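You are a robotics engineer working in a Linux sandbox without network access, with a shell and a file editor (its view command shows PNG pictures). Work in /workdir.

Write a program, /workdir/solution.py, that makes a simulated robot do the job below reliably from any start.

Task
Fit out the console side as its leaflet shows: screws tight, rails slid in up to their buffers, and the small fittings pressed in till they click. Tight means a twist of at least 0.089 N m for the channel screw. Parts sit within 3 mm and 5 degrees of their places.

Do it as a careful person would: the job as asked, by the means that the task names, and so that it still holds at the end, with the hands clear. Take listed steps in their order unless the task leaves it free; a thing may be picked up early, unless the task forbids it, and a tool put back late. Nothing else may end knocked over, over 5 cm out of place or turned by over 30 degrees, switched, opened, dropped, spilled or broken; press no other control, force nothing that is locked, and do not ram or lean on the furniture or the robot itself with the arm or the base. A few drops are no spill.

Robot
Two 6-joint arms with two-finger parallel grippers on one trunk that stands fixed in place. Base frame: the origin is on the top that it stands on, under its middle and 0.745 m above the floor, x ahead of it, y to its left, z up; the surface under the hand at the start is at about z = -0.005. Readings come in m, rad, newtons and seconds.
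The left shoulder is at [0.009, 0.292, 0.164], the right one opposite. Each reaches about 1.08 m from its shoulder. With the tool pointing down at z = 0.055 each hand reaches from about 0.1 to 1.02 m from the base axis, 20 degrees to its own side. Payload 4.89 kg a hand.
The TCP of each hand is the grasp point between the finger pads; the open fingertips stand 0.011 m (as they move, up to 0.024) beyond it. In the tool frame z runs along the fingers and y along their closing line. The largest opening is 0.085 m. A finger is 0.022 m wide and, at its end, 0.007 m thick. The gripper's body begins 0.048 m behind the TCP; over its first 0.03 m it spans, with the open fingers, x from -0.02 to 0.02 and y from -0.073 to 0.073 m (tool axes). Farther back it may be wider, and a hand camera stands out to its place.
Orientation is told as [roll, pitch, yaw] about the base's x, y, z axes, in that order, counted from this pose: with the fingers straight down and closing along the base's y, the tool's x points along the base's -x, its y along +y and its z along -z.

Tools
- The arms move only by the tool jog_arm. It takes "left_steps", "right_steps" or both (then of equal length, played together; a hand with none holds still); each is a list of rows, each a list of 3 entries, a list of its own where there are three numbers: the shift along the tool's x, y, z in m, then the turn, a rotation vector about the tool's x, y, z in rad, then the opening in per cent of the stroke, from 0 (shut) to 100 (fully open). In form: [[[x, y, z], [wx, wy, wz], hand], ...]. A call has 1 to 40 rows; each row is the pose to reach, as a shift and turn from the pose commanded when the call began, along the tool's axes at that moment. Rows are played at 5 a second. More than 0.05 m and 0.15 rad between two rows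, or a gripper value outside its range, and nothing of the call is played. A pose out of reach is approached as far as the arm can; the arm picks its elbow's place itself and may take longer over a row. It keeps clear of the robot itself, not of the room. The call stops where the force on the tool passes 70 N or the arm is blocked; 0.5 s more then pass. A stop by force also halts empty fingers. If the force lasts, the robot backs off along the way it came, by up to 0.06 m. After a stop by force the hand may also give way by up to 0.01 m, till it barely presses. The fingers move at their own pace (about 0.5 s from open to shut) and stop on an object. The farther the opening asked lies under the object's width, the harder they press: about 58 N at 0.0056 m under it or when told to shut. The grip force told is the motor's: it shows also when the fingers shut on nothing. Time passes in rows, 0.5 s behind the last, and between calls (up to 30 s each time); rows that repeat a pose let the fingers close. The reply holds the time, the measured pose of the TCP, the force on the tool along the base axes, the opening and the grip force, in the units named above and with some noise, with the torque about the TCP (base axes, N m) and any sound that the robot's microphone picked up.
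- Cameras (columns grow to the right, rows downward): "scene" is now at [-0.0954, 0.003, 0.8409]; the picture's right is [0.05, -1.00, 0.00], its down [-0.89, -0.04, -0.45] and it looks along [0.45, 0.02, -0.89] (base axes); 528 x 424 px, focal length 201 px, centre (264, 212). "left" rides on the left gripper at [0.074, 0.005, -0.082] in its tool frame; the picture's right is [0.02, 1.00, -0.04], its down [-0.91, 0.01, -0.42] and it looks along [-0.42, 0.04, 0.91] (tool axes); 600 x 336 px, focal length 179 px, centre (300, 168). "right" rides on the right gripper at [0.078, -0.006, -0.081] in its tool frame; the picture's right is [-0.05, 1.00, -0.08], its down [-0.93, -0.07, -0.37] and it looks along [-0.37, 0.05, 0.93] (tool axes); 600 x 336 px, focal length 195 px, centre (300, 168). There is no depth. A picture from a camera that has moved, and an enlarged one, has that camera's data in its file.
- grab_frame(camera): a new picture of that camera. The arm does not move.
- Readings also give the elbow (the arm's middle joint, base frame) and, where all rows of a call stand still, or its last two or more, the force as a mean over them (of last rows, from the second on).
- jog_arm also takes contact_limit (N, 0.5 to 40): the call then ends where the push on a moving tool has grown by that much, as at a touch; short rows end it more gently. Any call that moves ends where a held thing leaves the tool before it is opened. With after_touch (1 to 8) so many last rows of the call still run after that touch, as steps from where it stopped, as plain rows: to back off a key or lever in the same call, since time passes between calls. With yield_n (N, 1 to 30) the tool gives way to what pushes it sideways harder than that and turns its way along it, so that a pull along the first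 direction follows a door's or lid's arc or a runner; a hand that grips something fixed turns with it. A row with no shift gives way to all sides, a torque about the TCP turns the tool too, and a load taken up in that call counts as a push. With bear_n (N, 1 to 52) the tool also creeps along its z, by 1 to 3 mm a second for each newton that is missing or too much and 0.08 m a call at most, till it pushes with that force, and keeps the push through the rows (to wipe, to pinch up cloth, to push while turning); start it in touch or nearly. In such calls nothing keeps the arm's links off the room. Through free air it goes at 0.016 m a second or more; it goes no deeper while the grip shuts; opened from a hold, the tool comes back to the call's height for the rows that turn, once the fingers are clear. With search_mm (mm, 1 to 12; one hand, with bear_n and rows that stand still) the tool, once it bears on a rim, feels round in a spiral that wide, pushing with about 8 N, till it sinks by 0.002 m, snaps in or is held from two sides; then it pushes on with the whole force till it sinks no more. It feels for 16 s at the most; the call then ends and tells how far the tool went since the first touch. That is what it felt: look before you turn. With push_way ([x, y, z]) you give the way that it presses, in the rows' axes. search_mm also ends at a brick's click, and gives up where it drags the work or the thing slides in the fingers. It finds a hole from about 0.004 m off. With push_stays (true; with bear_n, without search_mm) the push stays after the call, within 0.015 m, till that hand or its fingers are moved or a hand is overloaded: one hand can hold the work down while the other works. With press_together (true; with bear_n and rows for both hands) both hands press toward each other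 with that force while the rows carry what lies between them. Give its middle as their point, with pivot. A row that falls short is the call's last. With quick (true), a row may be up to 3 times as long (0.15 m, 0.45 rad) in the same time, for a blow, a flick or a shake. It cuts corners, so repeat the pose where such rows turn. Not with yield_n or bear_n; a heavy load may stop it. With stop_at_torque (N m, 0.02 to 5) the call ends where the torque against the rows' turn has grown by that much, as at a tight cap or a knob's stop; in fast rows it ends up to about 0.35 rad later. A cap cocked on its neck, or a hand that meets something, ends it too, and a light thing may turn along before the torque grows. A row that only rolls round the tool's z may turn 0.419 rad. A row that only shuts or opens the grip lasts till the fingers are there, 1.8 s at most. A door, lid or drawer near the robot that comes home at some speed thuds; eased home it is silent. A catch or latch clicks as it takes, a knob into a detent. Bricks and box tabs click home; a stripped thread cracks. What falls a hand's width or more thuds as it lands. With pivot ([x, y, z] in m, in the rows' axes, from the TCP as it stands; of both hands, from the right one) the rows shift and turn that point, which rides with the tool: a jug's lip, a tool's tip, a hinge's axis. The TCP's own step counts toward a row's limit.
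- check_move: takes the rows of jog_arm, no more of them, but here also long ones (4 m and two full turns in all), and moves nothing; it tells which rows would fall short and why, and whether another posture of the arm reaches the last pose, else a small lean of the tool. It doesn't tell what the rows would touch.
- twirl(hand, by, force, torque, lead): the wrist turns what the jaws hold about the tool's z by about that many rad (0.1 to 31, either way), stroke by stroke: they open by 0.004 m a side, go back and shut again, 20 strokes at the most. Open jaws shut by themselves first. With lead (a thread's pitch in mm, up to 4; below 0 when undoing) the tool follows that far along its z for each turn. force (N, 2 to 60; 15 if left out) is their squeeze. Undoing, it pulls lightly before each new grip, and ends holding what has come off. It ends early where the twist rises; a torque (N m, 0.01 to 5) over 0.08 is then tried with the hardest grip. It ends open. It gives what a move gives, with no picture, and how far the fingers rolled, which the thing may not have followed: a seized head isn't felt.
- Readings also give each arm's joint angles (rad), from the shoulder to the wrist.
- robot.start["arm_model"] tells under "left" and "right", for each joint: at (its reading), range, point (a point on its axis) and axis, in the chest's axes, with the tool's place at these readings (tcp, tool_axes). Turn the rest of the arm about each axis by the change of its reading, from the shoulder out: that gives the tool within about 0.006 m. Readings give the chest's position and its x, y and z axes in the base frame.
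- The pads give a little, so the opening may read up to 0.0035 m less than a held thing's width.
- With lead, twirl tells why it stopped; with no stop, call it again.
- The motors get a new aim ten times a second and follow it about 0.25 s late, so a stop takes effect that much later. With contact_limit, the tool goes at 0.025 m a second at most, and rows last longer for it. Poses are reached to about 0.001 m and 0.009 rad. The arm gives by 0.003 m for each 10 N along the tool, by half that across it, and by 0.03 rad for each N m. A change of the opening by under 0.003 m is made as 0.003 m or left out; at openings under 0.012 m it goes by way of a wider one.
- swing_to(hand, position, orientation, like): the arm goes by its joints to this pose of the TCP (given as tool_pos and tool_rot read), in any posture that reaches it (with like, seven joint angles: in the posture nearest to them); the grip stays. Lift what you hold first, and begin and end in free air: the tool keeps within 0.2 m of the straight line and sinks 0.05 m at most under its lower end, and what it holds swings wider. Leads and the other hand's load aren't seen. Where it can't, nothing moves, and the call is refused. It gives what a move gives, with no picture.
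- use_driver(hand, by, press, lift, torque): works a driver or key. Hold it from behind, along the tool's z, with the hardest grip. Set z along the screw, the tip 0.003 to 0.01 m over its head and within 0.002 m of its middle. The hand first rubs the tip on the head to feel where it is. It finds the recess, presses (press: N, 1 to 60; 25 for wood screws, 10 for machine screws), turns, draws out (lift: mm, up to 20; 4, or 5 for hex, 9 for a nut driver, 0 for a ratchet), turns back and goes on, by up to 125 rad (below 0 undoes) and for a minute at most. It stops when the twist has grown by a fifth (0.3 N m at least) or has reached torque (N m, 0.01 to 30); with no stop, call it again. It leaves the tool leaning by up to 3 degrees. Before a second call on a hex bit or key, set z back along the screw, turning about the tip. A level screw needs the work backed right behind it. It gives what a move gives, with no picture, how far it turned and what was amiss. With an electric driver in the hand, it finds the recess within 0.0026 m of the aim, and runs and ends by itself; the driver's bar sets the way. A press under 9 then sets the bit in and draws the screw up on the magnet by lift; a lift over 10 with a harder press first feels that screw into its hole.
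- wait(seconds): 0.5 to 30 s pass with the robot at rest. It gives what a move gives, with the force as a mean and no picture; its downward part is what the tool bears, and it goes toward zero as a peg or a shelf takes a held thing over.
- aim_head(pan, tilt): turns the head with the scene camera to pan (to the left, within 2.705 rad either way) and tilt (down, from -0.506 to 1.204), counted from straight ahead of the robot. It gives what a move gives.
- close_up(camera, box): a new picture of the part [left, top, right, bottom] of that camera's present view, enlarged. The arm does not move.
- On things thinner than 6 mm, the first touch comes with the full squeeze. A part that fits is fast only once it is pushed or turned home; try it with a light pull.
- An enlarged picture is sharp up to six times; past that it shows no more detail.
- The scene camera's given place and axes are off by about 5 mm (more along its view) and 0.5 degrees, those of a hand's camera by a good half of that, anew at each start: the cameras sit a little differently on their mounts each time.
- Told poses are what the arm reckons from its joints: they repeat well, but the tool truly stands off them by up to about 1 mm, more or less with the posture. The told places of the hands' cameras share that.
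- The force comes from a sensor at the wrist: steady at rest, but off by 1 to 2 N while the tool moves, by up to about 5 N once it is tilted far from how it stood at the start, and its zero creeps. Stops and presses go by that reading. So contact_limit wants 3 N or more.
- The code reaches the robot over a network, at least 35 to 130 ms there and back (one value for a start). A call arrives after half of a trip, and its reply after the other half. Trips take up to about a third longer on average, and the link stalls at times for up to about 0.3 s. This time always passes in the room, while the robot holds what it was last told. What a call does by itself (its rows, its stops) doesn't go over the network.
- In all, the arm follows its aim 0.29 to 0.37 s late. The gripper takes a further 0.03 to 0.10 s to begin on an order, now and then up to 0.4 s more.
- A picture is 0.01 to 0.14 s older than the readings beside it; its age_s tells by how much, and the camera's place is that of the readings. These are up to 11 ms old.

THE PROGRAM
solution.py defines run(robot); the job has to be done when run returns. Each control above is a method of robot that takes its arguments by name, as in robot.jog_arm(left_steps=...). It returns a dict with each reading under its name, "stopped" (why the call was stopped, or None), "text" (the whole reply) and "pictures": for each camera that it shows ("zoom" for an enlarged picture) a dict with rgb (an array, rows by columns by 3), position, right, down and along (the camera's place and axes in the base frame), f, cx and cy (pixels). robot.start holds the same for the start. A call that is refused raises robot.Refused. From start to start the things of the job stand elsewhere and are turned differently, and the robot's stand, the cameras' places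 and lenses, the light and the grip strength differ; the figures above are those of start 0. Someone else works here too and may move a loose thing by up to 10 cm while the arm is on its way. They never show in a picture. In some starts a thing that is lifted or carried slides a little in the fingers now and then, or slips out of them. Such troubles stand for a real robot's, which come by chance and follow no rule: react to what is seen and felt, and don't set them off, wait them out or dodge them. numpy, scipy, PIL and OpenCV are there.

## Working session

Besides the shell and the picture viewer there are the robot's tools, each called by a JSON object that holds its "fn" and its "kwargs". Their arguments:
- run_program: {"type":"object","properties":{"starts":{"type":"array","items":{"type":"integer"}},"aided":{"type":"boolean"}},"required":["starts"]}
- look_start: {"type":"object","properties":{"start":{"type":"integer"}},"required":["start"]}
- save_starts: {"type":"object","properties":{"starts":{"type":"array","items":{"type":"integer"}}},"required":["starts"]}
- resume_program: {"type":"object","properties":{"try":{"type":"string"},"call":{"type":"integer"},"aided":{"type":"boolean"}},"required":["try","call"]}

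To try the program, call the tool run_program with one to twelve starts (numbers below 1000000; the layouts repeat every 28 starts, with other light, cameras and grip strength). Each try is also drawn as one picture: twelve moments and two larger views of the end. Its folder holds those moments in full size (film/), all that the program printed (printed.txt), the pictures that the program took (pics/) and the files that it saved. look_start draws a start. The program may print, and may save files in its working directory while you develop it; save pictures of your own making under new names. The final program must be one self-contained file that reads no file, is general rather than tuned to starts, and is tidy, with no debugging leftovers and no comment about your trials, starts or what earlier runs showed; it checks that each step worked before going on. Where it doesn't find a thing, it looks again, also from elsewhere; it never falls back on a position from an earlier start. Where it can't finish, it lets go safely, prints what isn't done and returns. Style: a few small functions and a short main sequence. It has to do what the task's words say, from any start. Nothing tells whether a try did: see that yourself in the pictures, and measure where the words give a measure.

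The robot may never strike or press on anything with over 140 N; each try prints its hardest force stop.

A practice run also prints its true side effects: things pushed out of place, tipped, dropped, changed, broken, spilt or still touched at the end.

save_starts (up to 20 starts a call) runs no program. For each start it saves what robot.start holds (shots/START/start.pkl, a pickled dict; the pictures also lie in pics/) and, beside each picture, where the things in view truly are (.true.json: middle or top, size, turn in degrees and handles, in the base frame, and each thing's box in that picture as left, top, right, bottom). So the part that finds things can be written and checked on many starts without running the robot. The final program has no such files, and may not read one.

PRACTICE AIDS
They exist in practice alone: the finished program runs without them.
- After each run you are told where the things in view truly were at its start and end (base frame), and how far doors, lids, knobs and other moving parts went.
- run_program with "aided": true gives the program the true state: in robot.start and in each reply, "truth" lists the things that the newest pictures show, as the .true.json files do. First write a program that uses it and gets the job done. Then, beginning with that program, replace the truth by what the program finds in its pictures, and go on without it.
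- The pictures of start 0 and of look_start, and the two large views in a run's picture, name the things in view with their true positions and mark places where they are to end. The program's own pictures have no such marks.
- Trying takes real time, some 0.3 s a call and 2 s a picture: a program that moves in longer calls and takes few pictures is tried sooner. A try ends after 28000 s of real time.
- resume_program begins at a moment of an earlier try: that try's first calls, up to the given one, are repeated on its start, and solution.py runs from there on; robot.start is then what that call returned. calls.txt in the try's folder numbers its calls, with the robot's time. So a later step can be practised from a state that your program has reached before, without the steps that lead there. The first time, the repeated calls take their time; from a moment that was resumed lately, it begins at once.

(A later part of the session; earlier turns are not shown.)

```bash
cd /workdir && cat src/a_base.py src/b_panel.py src/c_parts.py
```

```text
"""Fits out the console side: channels, screws, buffers, rails, catches, clips, dowels.

Poses are 4 x 4 matrices in the base frame. Lengths are in millimetres, save at the robot's interface.
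"""
import dataclasses
import itertools

import cv2
import numpy as np
from scipy.optimize import least_squares
from scipy.spatial import ConvexHull
from scipy.spatial.transform import Rotation


class Trouble(Exception):
    """A step did not work out."""


# ---------------------------------------------------------------- geometry

def shift(x=0.0, y=0.0, z=0.0):
    pose = np.eye(4)
    pose[:3, 3] = x, y, z
    return pose


def turn(x=0.0, y=0.0, z=0.0):
    """A turn by a rotation vector in degrees."""
    pose = np.eye(4)
    pose[:3, :3] = cv2.Rodrigues(np.radians([x, y, z]))[0]
    return pose


def from_six(six):
    return shift(*six[:3]) @ turn(*six[3:])


def to_six(pose):
    return np.r_[pose[:3, 3], Rotation.from_matrix(pose[:3, :3]).as_rotvec(degrees=True)]


def apply(pose, points):
    return np.asarray(points, float) @ pose[:3, :3].T + pose[:3, 3]


def gap(a, b):
    """Distance and angle between two poses."""
    six = to_six(inv(a) @ b)
    return norm(six[:3]), norm(six[3:])


def heading(pose):
    return np.degrees(np.arctan2(pose[1, 0], pose[0, 0]))


def at_height(pose, z):
    return shift(z=z - pose[2, 3]) @ pose


inv, norm = np.linalg.inv, np.linalg.norm
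DOWN = np.diag([-1.0, 1.0, -1.0, 1.0])  # the tool pointing down, its camera on the -x side


# ---------------------------------------------------------------- pictures

class View:
    """A picture with the pose of its camera."""

    def __init__(self, picture, correction=np.eye(4), white=1.0, screens=()):
        self.rgb = (np.asarray(picture["rgb"]) / white).astype(np.float32)
        self.screens = list(screens)  # solids that may hide a part of a thing
        self.f = picture["f"]
        self.centre = np.array([picture["cx"], picture["cy"]]) - 0.5
        self.size = np.array(self.rgb.shape[1::-1])
        axes = np.column_stack([picture[k] for k in ("right", "down", "along")])
        self.told = shift(*1000 * np.asarray(picture["position"]))
        self.told[:3, :3] = Rotation.from_matrix(axes).as_matrix()
        self.pose = self.told @ correction

    def project(self, points):
        local = apply(inv(self.pose), points)
        return self.centre + self.f * local[..., :2] / np.maximum(local[..., 2:], 1.0)

    def on_level(self, pixels, z):
        """Where the rays through the pixels meet the level z."""
        flat = (np.asarray(pixels) - self.centre) / self.f
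        rays = flat @ self.pose[:3, :2].T + self.pose[:3, 2]
        return self.pose[:3, 3] + rays * (z - self.pose[2, 3]) / np.minimum(rays[..., 2:], -1e-3)

    def sample(self, image, pixels):
        """The values at the pixels of an image that has the picture's size."""
        rows = np.float32(pixels).reshape(-1, pixels.shape[-2], 2)
        values = cv2.remap(image, rows, None, cv2.INTER_LINEAR, borderMode=cv2.BORDER_REPLICATE)
        return values.reshape(pixels.shape[:-1] + image.shape[2:])

    def shows(self, pixels, margin=2):
        return np.all((pixels >= margin) & (pixels <= self.size - 1 - margin), axis=-1)

    def box_round(self, points, margin):
        """The box to enlarge so that it shows the points, six times at the most."""
        pixels = np.clip(self.project(points).reshape(-1, 2), 0, self.size)
        low, high = pixels.min(0) - margin, pixels.max(0) + margin
        half = self.size * np.clip(((high - low) / self.size).max(), 1 / 6, 0.98) / 2
        middle = np.clip((low + high) / 2, half, self.size - half)
        return [int(round(v)) for v in (*(middle - half), *(middle + half))]


# ---------------------------------------------------------------- hands

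STROKE = 85.0
SHOULDER = np.array([60.0, 420.0, 164.0])  # on the left arm's first axis


def tip_reach(width):
    """How far the fingertips stand beyond the TCP at this opening."""
    return np.sqrt(57.15 ** 2 - (width / 2 - 5.5) ** 2) - 33.15


class Hand:
    """One arm with its gripper and its camera."""

    def __init__(self, robot, name):
        self.robot, self.name, self.side = robot, name, 1 if name == "left" else -1
        self.reply = robot.start
        self.aim = self.pose
        self.opening = STROKE
        self.wide = View(robot.start["pictures"][name])
        self.mount = inv(self.pose) @ self.wide.told
        self.correction, self.white = np.eye(4), 1.0
        self.panel = None  # as this arm reckons it
        self.load = None  # the thing held, with its pose in the tool's frame
        self.clicked = False

    def read(self, what):
        return np.asarray(self.reply[f"{self.name}_{what}"], float)

    @property
    def pose(self):
        pose = shift(*1000 * self.read("tool_pos"))
        pose[:3, :3] = Rotation.from_euler("xyz", self.read("tool_rot")).as_matrix()
        return pose @ DOWN

    @property
    def width(self):
        return 1000 * float(self.read("gripper_width"))

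    @property
    def load_pose(self):
        return self.pose @ self.load.pose

    def with_load_at(self, pose):
        return pose @ inv(self.load.pose)

    def row(self, pose):
        six = to_six(inv(self.aim) @ pose)
        return [(six[:3] / 1000).tolist(), np.radians(six[3:]).tolist(), 100 * self.opening / STROKE]

    def reaches(self, *poses):
        """Whether the arm can go through the poses without meeting the robot itself or a joint's end."""
        try:
            text = self.robot.check_move(**{f"{self.name}_steps": [self.row(pose) for pose in poses]})["text"]
        except self.robot.Refused:
            return False
        return "every row is in reach" in text

    def jog(self, *poses, step=35.0, rows=0, **options):
        """Goes through the poses and stays for some rows. Tells why it stopped early, if it did."""
        path = []
        for start, end in zip((self.aim,) + poses, poses):
            six = to_six(inv(start) @ end)
            count = int(max(norm(six[:3]) / step, norm(six[3:]) / 8) + 0.99)
            path += [start @ from_six(six * (k + 1) / count) for k in range(count)]
        path += [poses[-1]] * max(rows, 1 - len(path))
        for k in range(0, len(path), 40):
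            part = path[k:k + 40]
            self.reply = self.robot.jog_arm(**{f"{self.name}_steps": [self.row(pose) for pose in part]}, **options)
            self.aim = self.pose if self.reply["stopped"] or "bear_n" in options else part[-1]
            self.clicked |= "snap" in self.reply["text"]
            if self.reply["stopped"]:
                break
        return self.reply["stopped"]

    def move(self, *poses, step=35.0, rows=0):
        """Goes through the poses in free air."""
        for _ in range(3):
            if self.jog(*poses, step=step, rows=rows):
                raise Trouble(f"the {self.name} arm was {self.reply['stopped']}")
            distance, angle = gap(poses[-1], self.pose)
            if distance < 2 and angle < 1:
                return
            self.aim, poses = self.pose, poses[-1:]
            if norm(self.read("contact_force")) > 14:
                break
        raise Trouble(f"the {self.name} arm does not get to its aim")

    def lift(self, height, step=35.0):
        self.move(shift(z=height) @ self.aim, step=step)

    def bear(self, force, *poses, **options):
        """Bears down with a force in newtons, aiming a little inward since the arm gives outward under it."""
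        out = complex(*self.pose[:2, 3] - SHOULDER[:2] * (1, self.side))
        inward = -0.18 * np.exp(1j * (np.angle(out) + self.side * np.arcsin(134 / abs(out))))
        way = np.array([inward.real, inward.imag, -1]) @ self.aim[:3, :3]
        self.jog(*poses, bear_n=force, push_way=(way / norm(way)).tolist(), **options)

    def feel_for_hole(self, reach):
        self.bear(10, self.aim, rows=2, search_mm=reach)

    def press(self, *forces):
        """Presses straight down with one force after the other, till something clicks."""
        spot = self.pose[:2, 3]
        for force in forces:
            if not self.clicked:
                astray = self.pose[:2, 3] - spot - 0.15 * self.read("contact_force")[:2]
                self.bear(force, shift(*-astray * (norm(astray) > 0.5)) @ self.aim, rows=6)

    def settle(self):
        self.reply = self.robot.wait(seconds=0.5)

    def grip(self, opening):
        self.opening = float(np.clip(opening, 0, STROKE))
        self.jog(self.aim, rows=2)

    def look(self, points, margin):
        """A picture from the hand's camera, enlarged round the points."""
        self.wide.pose = self.pose @ self.mount @ self.correction
        picture = self.robot.close_up(camera=self.name, box=self.wide.box_round(points, margin))["pictures"]["zoom"]
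        return View(picture, self.correction, self.white, finger_solids(self.pose, self.width))


# ---------------------------------------------------------------- the panel
# Its frame lies in the middle of its top face, with x toward the edge that takes the clips.

LANES = (-45.0, 45.0)
DOWEL_HOLES = [(x, y) for y in (107.0, -107.0) for x in (-110.0, 0.0, 110.0)]
PEG_X, SCREW_X, CLIP_X = (-131.0, 64.0), (-91.0, 24.0), 131.0
HOLES = np.array([(x, y, 0.0) for x, y in DOWEL_HOLES]
                 + [(x, y, 0.0) for y in LANES for x in PEG_X + SCREW_X]
                 + [(CLIP_X, y + side, 0.0) for y in LANES for side in (-10, 10)])
PANEL_TOP = 42.0  # over the bench


def dark_spots(view):
    """The middles of the dark spots that have bright ground all round them."""
    grey = view.rgb.mean(2)
    ground = cv2.morphologyEx(cv2.GaussianBlur(grey, (0, 0), 1.0), cv2.MORPH_CLOSE, np.ones((31, 31)))
    dark = (grey < 0.75 * ground) & (ground > 0.7 * np.percentile(grey, 98))
    _, labels, boxes, _ = cv2.connectedComponentsWithStats(dark.astype(np.uint8))
    spots = []
    for label, (x, y, w, h, area) in enumerate(boxes):
        if area < max(3, 0.4 * w * h) or not view.shows(np.array([[x, y], [x + w, y + h]]), 6).all():
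            continue
        window = np.s_[y - 6:y + h + 6, x - 6:x + w + 6]
        away = cv2.distanceTransform((labels[window] != label).astype(np.uint8), cv2.DIST_L2, 3)
        ring = grey[window][(away > 2.5) & (away < 5)]
        weight = np.clip(1.86 - 2 * grey[window] / np.median(ring), 0, 1) * (away < 2.5)
        if np.percentile(ring, 2) > 0.8 * np.median(ring) and weight.sum() > 1:
            rows, columns = np.mgrid[window]
            spots.append([np.average(columns, weights=weight), np.average(rows, weights=weight)])
    return np.reshape(spots, (-1, 2))


def match_pattern(pattern, points, tolerance, stretch):
    """Lays a flat pattern over the points. Gives the indices of the pairs that meet, in both."""
    model, seen = pattern[:, 0] + 1j * pattern[:, 1], points[:, 0] + 1j * points[:, 1]
    first, second = np.nonzero(~np.eye(len(seen), dtype=bool))
    best, pairs = 0.0, (np.zeros(0, int), np.zeros(0, int))
    for a, b in itertools.combinations(model, 2):
        factor = (seen[second] - seen[first]) / (b - a)
        fits = abs(abs(factor) - 1) < stretch
        if abs(b - a) < 60 or not fits.any():
            continue
        laid = seen[first[fits], None] + factor[fits, None] * (model - a)
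        misses = abs(laid[:, :, None] - seen)
        scores = np.clip(1 - (misses.min(2) / tolerance) ** 2, 0, 1).sum(1)
        if scores.max() > best:
            best, miss = scores.max(), misses[scores.argmax()]
            met = np.flatnonzero(miss.min(1) < tolerance)
            pairs = met, miss.argmin(1)[met]
    return pairs


def lay_flat(pattern, points):
    """The level pose that brings the pattern's points nearest to the given ones."""
    a, b = (pattern - pattern.mean(0)) @ [1, 1j, 0], (points - points.mean(0)) @ [1, 1j, 0]
    return shift(*points.mean(0)) @ turn(z=np.angle(np.vdot(a, b), deg=True)) @ shift(*-pattern.mean(0))


def panel_holes(view, z):
    """The panel's holes that the view shows, in the panel's frame, and their pixels."""
    spots = dark_spots(view)[:80]
    holes, seen = match_pattern(HOLES, view.on_level(spots, z), 3.0, 0.1)
    return HOLES[holes], spots[seen]


def white_of(view, panel):
    white = np.median(view.sample(view.rgb, view.project(apply(panel, 0.5 * HOLES))), axis=0)
    return white / white.mean()


def find_panel(robot):
    """The panel's rough pose and its white in enlarged pictures, from the head camera."""
    z = PANEL_TOP - 5
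    for pan in (None, 0.0, 0.5, -0.5):
        if pan is not None:
            robot.aim_head(pan=pan, tilt=1.1)
        wide = View(robot.grab_frame(camera="scene")["pictures"]["scene"])
        places = np.array([(x, y, z) for x in range(200, 520, 20) for y in range(-300, 320, 20)], float)
        square = np.array([(x, y, 0) for x in range(-100, 101, 25) for y in range(-125, 126, 25)])
        pixels = wide.project(places[:, None] + square).astype(np.float32)
        whiteness = cv2.remap(wide.rgb.min(2), pixels, None, cv2.INTER_LINEAR).mean(1)
        box = wide.box_round(places[whiteness.argmax()] + 1.4 * square, 2)
        view = View(robot.close_up(camera="scene", box=box)["pictures"]["zoom"])
        holes, pixels = panel_holes(view, z)
        if len(holes) >= 11:
            stretch = np.sqrt(view.on_level(pixels, z).var(0).sum() / holes.var(0).sum())
            panel = lay_flat(holes, view.on_level(pixels, view.pose[2, 3] + (z - view.pose[2, 3]) / stretch))
            return panel, white_of(view, panel)
    raise Trouble("the console side is not to be seen")


def calibrate(hand, panel):
    """Views the panel's holes from several sides, to correct the hand's camera and the panel's pose."""
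    sightings, mounts = [], []
    for x, y, z, roll, pitch, yaw in ((60, 0, 150, 0, 0, 0), (0, -30, 90, 0, 0, 80), (10, 0, 85, 22, 0, 30),
                                      (0, 0, 85, 0, -20, 0), (30, 0, 90, 0, 20, 0), (10, 0, 85, -22, 0, -30),
                                      (0, 30, 90, 0, 0, -80), (20, 0, 60, 0, 0, 0)):
        hand.move(shift(*panel[:3, 3] + (x, y, z)) @ turn(roll, pitch) @ turn(z=yaw) @ DOWN)
        hand.settle()
        view = View(hand.robot.grab_frame(camera=hand.name)["pictures"][hand.name])
        holes, pixels = panel_holes(view, panel[2, 3])
        mounts.append(to_six(inv(hand.mount) @ inv(hand.pose) @ view.told))
        if len(holes) >= 6 and gap(lay_flat(holes, view.on_level(pixels, panel[2, 3])), panel)[1] < 5:
            sightings.append((view, holes, pixels))
    if len(sightings) < 5:
        raise Trouble(f"the {hand.name} camera does not make out the panel's holes")

    def misses(x):
        errors = [x[:3] / 30, x[3:6] / 3]
        for view, holes, pixels in sightings:
            view.pose = view.told @ from_six(x[:6])
            errors.append((view.project(apply(panel @ shift(*x[6:9]) @ turn(z=x[9]), holes)) - pixels).ravel())
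        return np.concatenate(errors)

    x = least_squares(misses, least_squares(misses, np.zeros(10), loss="soft_l1").x, loss="cauchy", f_scale=0.4).x
    hand.correction = from_six(x[:6])
    hand.mount = hand.mount @ from_six(np.mean(mounts, axis=0))
    hand.panel = panel @ shift(*x[6:9]) @ turn(z=x[9])




# ---------------------------------------------------------------- the things and their places

def box(x, y, z):
    """The corners of a box. Each side is a span, or a length centred on zero."""
    return np.array(list(itertools.product(*(s if np.ndim(s) else (-s / 2, s / 2) for s in (x, y, z)))), float)


def rod(diameter, z, x=0.0):
    rim = diameter / 2 * np.exp(2j * np.pi * np.arange(16) / 16)
    return np.array([(x + p.real, p.imag, level) for p in rim for level in z])


def planes_of(solid):
    return np.unique(ConvexHull(solid).equations.round(6), axis=0)


def edge_points(solid):
    """Points along the edges of a convex solid, each with the direction of its edge."""
    planes = planes_of(solid)
    on_plane = abs(solid @ planes[:, :3].T + planes[:, 3]) < 1e-3
    points = []
    for a, b in itertools.combinations(range(len(solid)), 2):
        if (on_plane[a] & on_plane[b]).sum() >= 2:
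            edge = solid[b] - solid[a]
            count = max(1, round(min(norm(edge) / 1.2, 2 * np.sqrt(norm(edge)))))
            points += [(solid[a] + edge * (k + 0.5) / count, edge / norm(edge)) for k in range(count)]
    return points


@dataclasses.dataclass(eq=False)
class Kind:
    """A kind of thing, made of convex solids. Its frame has z up and x along it; the fingers close along y."""
    name: str
    solids: list
    tint: tuple  # its shares of red, green and blue under white light, in per cent
    plain: float  # the clearness of its edges in plain view
    turns: tuple = (0,)  # the turns about z that leave it as it is
    width: float = 0.0  # between the fingers
    tips: float = 0.0  # the level of the fingertips
    spots: tuple = (0,)  # where along x it may be held, the best first
    entry: float = 0.0  # how far it goes into its seat
    sunk: float = 0.0  # how far its origin lies under the top of the tray
    leans: tuple = (0, 10, -10, 20, -20, 30, -30, 38, -38, 45, -45)  # of the tool that holds it

    def __post_init__(self):
        corners = np.vstack(self.solids)
        self.bounds = corners.min(0), corners.max(0)
        self.corners = corners[ConvexHull(corners).vertices]
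        self.middle = np.mean(self.bounds, axis=0)
        self.long = np.ptp(corners[:, 0]) > 100
        self.boxes = [(solid.min(0), solid.max(0)) for solid in self.solids if np.ptp(solid[:, 2]) > 0.3]
        self.planes = [planes_of(solid) for solid in self.solids]
        self.marks = [k for k, solid in enumerate(self.solids) if np.ptp(solid[:, 2]) < 0.3]
        edges = np.array([point for solid in self.solids for point in edge_points(solid)])
        crosswise = abs(edges[:, 1, np.ptp(corners, axis=0).argmax()]) < 0.9
        self.edges = np.repeat(edges, 1 + 2 * crosswise * (np.ptp(corners, axis=0).max() > 100), axis=0)


def both_sides(*solids):
    return [solid * (1, side, 1) for solid in solids for side in (1, -1)]


ROUND = tuple(range(0, 360, 30))
CHANNEL = Kind("channel", [box(250, 45, (0, 2.5)), box((122.5, 125), 45, (0, 13.5)), rod(4.6, (2.5, 10), 113),
                           rod(5, (2.4, 2.6), -70), rod(5, (2.4, 2.6), 45),
                           *both_sides(box(250, (20, 22.5), (0, 13.5)), box((-125, 103), (16, 22.5), (11, 13.5)),
                                       box((-110, -9), (10.5, 13), (2.4, 2.6)), box((0, 101), (10.5, 13), (2.4, 2.6)))],
               (30, 32, 38), 0.3, width=45, tips=3, spots=(10, 30, 50, 70, 85, 100, -20), entry=6)
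RAIL = Kind("rail", [box(228, 27, (7.5, 12.3)), box((-114, -111.5), 20, (12.3, 26)), box((-65, -35), 7.5, (12.2, 12.4)),
                     *(box((x - 5.5, x + 5.5), 4.2, (12.2, 12.4)) for x in (-94, 6, 46, 91)),
                     np.vstack([box((-114, 102), 38, (0, 7.5)), box((113, 114), 30, (2, 5.5))[4:]])],
            (32, 33, 35), 0.45, width=38, tips=1, spots=(-15, -35, -55, 5))
SCREW = Kind("screw", [rod(8.8, (12.2, 15.7)), rod(4.6, (0.3, 6)), rod(4.6, (6, 12.2)), rod(5.6, (15.6, 15.8))],
             (20, 32, 48), 0.33, ROUND, width=9, tips=10, entry=2.5, sunk=6)
BUFFER = Kind("buffer", [box(15.5, 25.7, (0.2, 20.8))], (17, 30, 53), 0.9, (0, 180), width=26, tips=12.5, entry=8)
CATCH = Kind("catch", [box(43.5, 11.8, (0.2, 9.3)), box((-21.8, -10.2), 11.8, (9.3, 13.6))],
             (64, 19, 17), 0.9, width=12, tips=2, spots=(0, -6, 6), entry=4)
CLIP = Kind("clip", [box(33.6, 15.8, (0.2, 8.5)), *both_sides(box(33.6, (2.1, 7.9), (8.5, 17.8)))],
            (48, 30, 22), 0.7, (0, 180), width=16, tips=6, entry=8)
DOWEL = Kind("dowel", [np.vstack([rod(7.9, (12, z)), rod(6.2, (end,))]) for z, end in ((1, 0), (29, 30))],
             (42, 33, 25), 0.38, ROUND, width=8, tips=18, entry=12, sunk=12)
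DRIVER = Kind("driver", [box(40, 40, (112, 219.5)), box(11, 2.6, (221.4, 221.6)), box(2.6, 11, (221.4, 221.6))],
              (21, 52, 27), 0.5, (0, 90, 180, 270), width=42, tips=173, entry=64, leans=(0,))
BIT = Kind("bit", [rod(6.3, (22, 70)), rod(5.6, (7, 22)), np.vstack([rod(5.6, (7,)), rod(2, (0,))])], (33, 33, 34), 0.4, ROUND)
STAND = Kind("tool stand", [box((-137.5, 52.5), 70, (-6, 64)), rod(28, (80, 190), -85)], (45, 34, 21), 0.4)
LEAFLET = Kind("leaflet", [box(420, (0, 2), (0, 297))], (36, 34, 30), 0.4)

TRAY_TOP, RACK_TOP = 16 - PANEL_TOP, 9 - PANEL_TOP
CHANNEL_FLOOR = 2.5
SEATS = {
    CHANNEL: [shift(-21, y) for y in LANES],
    SCREW: [shift(x, y) for y in LANES for x in SCREW_X],
    BUFFER: [shift(92, y, CHANNEL_FLOOR) for y in LANES],
    RAIL: [shift(-30, y, CHANNEL_FLOOR) for y in LANES],
    CATCH: [shift(-80, y, CHANNEL_FLOOR + 12) for y in LANES],
    CLIP: [shift(CLIP_X, y) @ turn(z=90) for y in LANES],
    DOWEL: [shift(x, y, -DOWEL.entry) for x, y in DOWEL_HOLES],
}
```

```bash
cd /workdir && cat src/d_sight.py src/f_room.py
```

```text
# ---------------------------------------------------------------- finding things in pictures

WOOD = (40, 33, 27)


def finger_solids(tool, opening):
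    half, tip = opening / 2 + 0.3, tip_reach(opening)
    solids = both_sides(box(22, (half, half + 6), (tip - 37, tip)),
                        box(15, (half + 6, half + 13), (tip - 40, tip - 7)),
                        np.vstack([box(38, (half + 1, half + 20), (tip - 45, tip - 38)),
                                   box(40, (6, 70), (-90, tip - 75))]))
    return [planes_of(solid) @ inv(tool) for solid in solids + [box(60, 80, (-130, -72))]]


def likeness(kind, rgb):
    """How well each pixel has the kind's tint, from 0 to 1."""
    tint = 100 * (rgb + 1) / (rgb + 1).sum(-1, keepdims=True)
    slack = max(6.0, 0.55 * norm(np.subtract(kind.tint, WOOD)))
    return 1 / (1 + (((tint - np.float32(kind.tint)) ** 2).sum(-1) / np.float32(slack ** 2)) ** 3)


def first_hits(solids, eye, rays):
    """For each ray: how far it gets, and the solid and the face's normal that it meets there."""
    depth, index, normal = np.full(len(rays), 1e6), np.full(len(rays), -1), np.zeros((len(rays), 3))
    for k, planes in enumerate(solids):
        slope = rays @ planes[:, :3].T + 1e-12
        ways = -(planes[:, :3] @ eye + planes[:, 3]) / slope
        ways_in = np.where(slope < 0, ways, -np.inf)
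        way_in = ways_in.max(1)
        hit = (way_in > 0) & (way_in < np.minimum(depth, np.where(slope > 0, ways, np.inf).min(1)))
        depth[hit], index[hit], normal[hit] = way_in[hit], k, planes[ways_in.argmax(1)[hit], :3]
    return depth, index, normal


class Trace:
    """The edges that a thing should show in a view, to be laid against the picture at a scale in mm."""

    def __init__(self, kind, pose, view, scale):
        eye, (points, tangents) = apply(inv(pose), view.pose[:3, 3]), kind.edges.transpose(1, 0, 2)
        distance = norm(points - eye, axis=1)
        across = np.cross(points - eye, tangents)
        across /= norm(across, axis=1, keepdims=True)
        solids = kind.planes + [planes @ pose for planes in view.screens]
        depth, index, normal = map(np.array, zip(*(
            first_hits(solids, eye, (points + way * across - eye) / distance[:, None]) for way in (0.12, -0.12))))
        on_thing = (index >= 0) & (index < len(kind.planes))
        edge = (((normal[0] * normal[1]).sum(1) < 0.8) | (abs(depth[0] - depth[1]) > 2)
                | (np.isin(index, kind.marks).sum(0) == 1))
        seen = (edge & on_thing.any(0) & (abs(depth.min(0) - distance) < 2)
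                & view.shows(view.project(apply(pose, points)), 3))
        self.view, self.points, self.across = view, points[seen], across[seen]
        self.bare = np.mean((index.min(0) < len(kind.planes)) | (depth.min(0) > distance - 2))
        self.inside = (1.0 * on_thing[0] - on_thing[1])[seen]  # 1 or -1 on the outline, by the side the thing is on
        step = max(1.0, scale * view.f / distance.mean())
        self.scale = step * distance.mean() / view.f
        offsets = view.project(apply(pose, self.points + self.across)) - view.project(apply(pose, self.points))
        self.offsets = step * offsets / norm(offsets, axis=1, keepdims=True)
        vivid = 2 * view.rgb - view.rgb.mean(2, keepdims=True)
        tinted = likeness(kind, cv2.GaussianBlur(view.rgb, (0, 0), 0.8))
        self.image = cv2.GaussianBlur(np.dstack([vivid, tinted]), (0, 0), 0.6 * step)

    def evidence(self, poses):
        """For each pose and edge point: how plain the edge is there, and how well the tint ends there."""
        pixels = self.view.project(self.points @ poses[:, :3, :3].transpose(0, 2, 1) + poses[:, None, :3, 3])
        a, b = (self.view.sample(self.image, pixels + way * self.offsets) for way in (1, -1))
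        contrast = abs(a - b)[..., :3].sum(-1) / ((a + b)[..., :3].sum(-1) + 90)
        return contrast / (contrast + 0.08), (a - b)[..., 3] * self.inside


def fit(kind, views, guess, frame, spread):
    """Lays a thing's edges on the views. It may be off the guess by `spread` (mm, degrees) in the frame's axes.

    Gives its pose, and how clearly it shows there: about 1 where it is in plain view.
    """
    free = np.diag(spread)[np.flatnonzero(spread)]

    def poses(errors):
        six = errors @ free
        moves = np.tile(np.eye(4), (len(six), 1, 1))
        moves[:, :3, 3], moves[:, :3, :3] = six[:, :3], Rotation.from_rotvec(six[:, 3:], degrees=True).as_matrix()
        return frame @ moves @ inv(frame) @ guess

    def best_of(errors):
        scores = np.hstack([sum(trace.evidence(poses(errors))) for trace in traces]).mean(1)
        return errors[np.argmax(scores - 0.004 * (errors ** 2).sum(1) - (abs(errors) > 2.5).sum(1))]

    error, units = np.zeros(len(free)), np.eye(len(free))
    reach = max(0.8, min(max(spread[:3]), 0.3 * np.median(np.ptp(kind.bounds, axis=0)), 30))
    for scale in np.geomspace(reach, 0.35, 5):
        pose = poses(error[None])[0]
        traces = [trace for trace in (Trace(kind, pose, view, scale) for view in views) if len(trace.points) > 8]
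        if not traces:
            return guess, 0.0
        if scale == reach:
            error = best_of(np.random.default_rng(0).normal(0, 0.7, (400, len(free))))
        slopes = np.vstack([np.transpose([((apply(inv(pose) @ moved, trace.points) - trace.points) * trace.across).sum(1)
                                          for moved in poses(error + 0.01 * units)]) / trace.scale
                            for trace in traces]) / 0.01
        for way in 2 * list(np.linalg.svd(slopes, full_matrices=False)[2]):
            step = min(0.1, 0.25 / (abs(slopes @ way).max() + 1e-6))
            error = best_of(error + np.arange(-20, 21)[:, None] * step * way)
    pose = poses(error[None])[0]
    return pose, clearness(traces, pose) / kind.plain


def clearest(results):
    return max(results, key=lambda result: result[1], default=(None, 0.0))


def refit(kind, views, guess, frame, near, far):
    """A fit within the spread `near`, unless one within the spread `far` is much clearer."""
    close, wide = (fit(kind, views, guess, frame, spread) for spread in (near, far))
    if wide[1] < close[1] + 0.1:
        return close
    return clearest([wide, fit(kind, views, wide[0], frame, np.multiply(far, 0.4))])


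def clearness(traces, pose):
    """How much better the edges lie on the pictures at this pose than a little beside it."""
    gains = []
    for trace in traces:
        beside = [shift(*6 * trace.scale * trace.view.pose[:3, :2] @ (np.cos(a), np.sin(a)))
                  for a in np.arange(8) * np.pi / 4]
        edges, tints = trace.evidence(np.array([np.eye(4)] + beside) @ pose)
        inner = trace.view.project(apply(pose, 0.7 * trace.points + 0.3 * trace.points.mean(0)))
        tinted = min(1.0, 1.5 * trace.view.sample(trace.image, inner)[:, 3].mean())
        gains.append(tinted * min(1.0, 3 * trace.bare) * ((edges + tints)[0] - np.median((edges + tints)[1:], axis=0)))
    return float(np.concatenate(gains).mean())


def standing_out(rgb, size):
    """How much each pixel differs from the ground round it, from 0 to 1."""
    ground = cv2.medianBlur(np.clip(rgb, 0, 255).astype(np.uint8), size | 1).astype(np.float32)
    contrast = abs(rgb - ground).sum(2) / ((rgb + ground).sum(2) + 30)
    return contrast / (contrast + 0.08)


def likely_places(kind, view, plane, rest, count):
    """Where on the plane the picture looks most like the thing in the posture `rest`: pixels and headings."""
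    length, width, _ = np.ptp(apply(rest, kind.corners), axis=0)
    cell = min(length, width) / 8
    rim = apply(inv(plane), view.on_level(view.size * [(0, 0), (0, 1), (1, 0), (1, 1)], plane[2, 3]))[:, :2]
    low, high = np.clip([rim.min(0), rim.max(0)], (-620, -450), (620, 450))
    x, y = np.meshgrid(*(np.arange(a, b + 2 * cell, cell) for a, b in zip(low, high)))
    places = apply(plane, np.dstack([x, y, 0 * x]))
    pixels, rays = view.project(places), (places - view.pose[:3, 3]).reshape(-1, 3)
    rgb = view.sample(cv2.GaussianBlur(view.rgb, (0, 0), 0.8), pixels)
    signs = likeness(kind, rgb) * (standing_out(rgb, 40) if length < 100 else 1)
    signs *= view.shows(pixels) & (first_hits(view.screens, view.pose[:3, 3], rays)[0] > 0.85).reshape(x.shape)
    yaws, scores = np.arange(0, 180, 4 if length > 100 else 15), []
    half = int(np.hypot(length, width) / 2 / cell) + 4
    grid = cell * (np.arange(-half, half + 1) + 1j * np.arange(-half, half + 1)[:, None])
    for yaw in yaws:
        local = grid * np.exp(-1j * np.radians(yaw))
        beyond = np.maximum(abs(local.real) - length / 2, abs(local.imag) - width / 2) / cell
        inner, ring = beyond <= 0, (beyond > 0) & (beyond < 3.5)
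        scores.append(cv2.filter2D(signs, -1, inner / inner.sum() - ring / ring.sum(), borderType=cv2.BORDER_CONSTANT))
    best = np.max(scores, axis=0)
    peaks = np.argwhere((best > 0.05) & (best == cv2.dilate(best, np.ones((11, 11)))))
    peaks = sorted(map(tuple, peaks), key=lambda peak: -best[peak])[:count]
    return [(pixels[peak], heading(plane) + yaws[np.argmax([score[peak] for score in scores])]) for peak in peaks]


def find(kind, view, panel, grounds, rest, count):
    """Poses, with their clearness, at which the thing may lie in the posture `rest`.

    The grounds are boxes in the panel's frame, the highest first.
    """
    corners = apply(rest, kind.corners)
    size, middle = np.ptp(corners, axis=0), (np.maximum(corners.min(0), (-1e3, -1e3, 0)) + corners.max(0)) / 2
    upright = rest[2, 2] > 0.9
    turns = [a for a in range(0, 360, 90 if max(size[:2]) < 2 * min(size[:2]) else 180)
             if not (a and upright and (a in kind.turns or a - 90 in kind.turns[1:]))]
    found = []
    for pixel, yaw in likely_places(kind, view, panel @ shift(z=TRAY_TOP + middle[2]), rest, count):
        for low, high in grounds:
            place = view.on_level(pixel, panel[2, 3] + high[2] + middle[2])
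            local = apply(inv(panel), place)
            if np.all((local > low)[:2] & (local < high)[:2]):
                ray = place - view.pose[:3, 3]
                slack = 3 + size[:2] / 15 + 0.8 * min(middle[2], size[2] / 2) * norm(ray[:2]) / -ray[2]
                spread = (*slack, 0, 0, 0, 0 if upright and kind.turns == ROUND else 4 if kind.long else 20)
                frames = [shift(*place - (0, 0, middle[2])) @ turn(z=yaw + a) for a in turns]
                found.append(clearest(fit(kind, [view], f @ shift(*-middle[:2]) @ rest, f, spread) for f in frames))
                break
    return found


# ---------------------------------------------------------------- the arms in the room

def arm_shape(side, tool, opening):
    """The arm and its hand as balls (x, y, z, radius), and the spare to the ends of its reach in mm."""
    base, axis = SHOULDER * (1, side, 1), tool[:3, 2]
    wrist = tool[:3, 3] - 242 * axis
    radius = norm((wrist - base)[:2])
    pan = np.arctan2(*(wrist - base)[1::-1]) + side * np.arcsin(134 / max(radius, 134))
    out, left = np.array([np.cos(pan), np.sin(pan), 0]), np.array([-np.sin(pan), np.cos(pan), 0])
    inward, back = -side * left, np.cross(left, axis)
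    back /= norm(back)
    forearm_end = wrist + 100 * back - 127 * inward
    span = complex((forearm_end - base) @ out, forearm_end[2] - base[2])
    lift = np.angle(span) + np.arccos(min((425 ** 2 - 392 ** 2 + abs(span) ** 2) / (850 * abs(span)), 1))
    elbow = base + 425 * (np.cos(lift) * out + (0, 0, np.sin(lift))) + 7 * inward
    arm = [(*elbow, 48), (*elbow + 20 * inward, 65), (*forearm_end - 20 * inward, 52), (*wrist + 50 * back, 50)]
    arm += [(*forearm_end + way * inward, 52) for way in (30, 80, 127)]
    arm += [(*forearm_end + share * (elbow - forearm_end), 48) for share in (0.15, 0.3, 0.45)]
    half, tip = opening / 2, tip_reach(opening)
    finger = [(x, half + y, tip - z, r) for x in (-7, 7) for y, z, r in ((3, 3.5, 3.5), (6, 13, 7), (6, 25, 8))]
    finger += [(0, half + 9, tip - 38, 13), (0, half + 16, tip - 53, 16), (0, 0.6 * half + 36, tip - 70, 17),
               (0, 0.2 * half + 52, tip - 85, 18), (0, 35, -90, 25)]
    hand = np.array([(x, way * y, z, r) for x, y, z, r in finger for way in (1, -1)]
                    + [(0, 0, z, 47) for z in (-100, -140, -190, -242)] + [(84, 0, -92, 32), (50, 0, -120, 30)])
    roll = np.degrees(np.arccos(np.clip(back @ tool[:3, 0], -1, 1)))
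    spare = min(800 - abs(span), radius - 190, 168 - roll)
    return np.vstack([arm, np.c_[apply(tool, hand[:, :3]), hand[:, 3]]]), spare


@dataclasses.dataclass(eq=False)
class Thing:
    kind: Kind
    pose: np.ndarray
    fitted: bool = False
    margin: float = 0.0  # to be kept round it


class Room:
    """The workplace round the panel, and the things seen in it."""

    FIXTURES = {"bench": ((-2000, -2000, -500), (2000, 2000, -PANEL_TOP)),
                "side wall": ((600, -2000, -500), (2000, 2000, 2000)),
                "back wall": ((-2000, 430, -500), (2000, 2000, 2000)),
                "jig": ((-170, -140, -500), (170, 140, -8)),
                "panel": ((-150, -120, -500), (150, 120, 0)),
                "tray": ((195, -140, -500), (435, 40, TRAY_TOP))}

    def __init__(self, panel):
        self.panel, self.things = panel, []
        self.dismissed = []  # things that were not there at a closer look

    def loose(self, kind):
        return [thing for thing in self.things if thing.kind is kind and not thing.fitted]

    def dismiss(self, thing):
        self.things.remove(thing)
        self.dismissed.append(thing)

    def look(self, hand, points, margin=12):
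        view = hand.look(points, margin)
        view.screens += [planes_of(box(*np.transpose(self.FIXTURES[name]))) @ inv(self.panel) for name in ("panel", "tray")]
        view.screens += [planes_of(box(*np.transpose(solid))) @ inv(thing.pose) for thing in self.things
                         if thing.fitted and thing.kind is CHANNEL for solid in CHANNEL.boxes]
        return view

    def clearance(self, balls, without=None):
        """How far the balls keep off everything but the one thing."""
        blocks = [(self.panel, *bounds) for bounds in self.FIXTURES.values()]
        blocks += [(thing.pose, low - thing.margin, high + thing.margin)
                   for thing in self.things if thing is not without for low, high in thing.kind.boxes]
        poses, low, high = (np.array(column, float) for column in zip(*blocks))
        local = (balls[:, :3] - poses[:, None, :3, 3]) @ poses[:, :3, :3]
        outside = np.maximum(low[:, None] - local, local - high[:, None])
        return (norm(np.maximum(outside, 0), axis=2) + np.minimum(outside.max(2), 0) - balls[:, 3]).min()

    def spare(self, hand, tool, opening, without=None):
        balls, reach = arm_shape(hand.side, tool, opening)
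        return min(reach, self.clearance(balls, without))

    def spare_along(self, hand, path):
        """The least room on the way, against what its ends have."""
        poses = [a @ from_six(share * to_six(inv(a) @ b)) for a, b in zip([hand.aim] + path, path)
                 for share in np.linspace(0, 1, 2 + int(gap(a, b)[0] / 20 + gap(a, b)[1] / 10))]
        checks = [[self.spare(hand, pose, max(hand.width, hand.opening)) for pose in poses]]
        if hand.load:
            points = hand.load.kind.edges[::8, 0]
            checks.append([self.clearance(np.c_[apply(pose @ hand.load.pose, points), np.full(len(points), 12)])
                           for pose in poses])
        return min(min(spares) - min(0, spares[0], spares[-1]) for spares in checks)

    def way(self, hand, goal, level=75.0):
        """A free way to the goal, if there is one, with the TCP at least `level` over the panel in between."""
        ways = []
        for height in self.panel[2, 3] + level + np.array([0, 50, 120, 220]):
            first, last = (at_height(pose, max(pose[2, 3], height)) for pose in (hand.aim, goal))
            middle = shift(*self.panel[:2, 3], max(height, (first[2, 3] + last[2, 3]) / 2))
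            as_first, as_last = (middle @ shift(*-pose[:3, 3]) @ pose for pose in (first, last))
            neutral = middle @ turn(z=-45 * hand.side) @ DOWN
            ways += [[first, *via, last, goal] for via in ([], [as_first, as_last], [as_first, neutral, as_last])]
        return next((way for way in ways if self.spare_along(hand, way) > -1 and hand.reaches(*way)), None)

    def travel(self, hand, goal, level=75.0, step=35.0):
        way = self.way(hand, goal, level)
        if not way:
            raise Trouble(f"the {hand.name} arm has no free way")
        hand.move(*way, step=step, rows=3)

    def face(self, hand, target, distance, tilts=(0, 15, 30), yaws=(0, -45, -90, 45, -135, 90)):
        """Brings the hand's camera before the target at one of the tilts and yaws. Tells whether it could."""
        for tilt, yaw, slant in itertools.product(tilts, yaws, (10, 22)):
            camera = shift(*target) @ turn(z=yaw * hand.side) @ turn(y=-tilt) @ shift(z=distance)
            tool = camera @ turn(y=slant) @ DOWN @ shift(*-hand.mount[:3, 3])
            way = self.spare(hand, tool, hand.opening) > 3 and self.way(hand, tool)
            if way:
                hand.move(*way, rows=3)
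                return True
        return False
```

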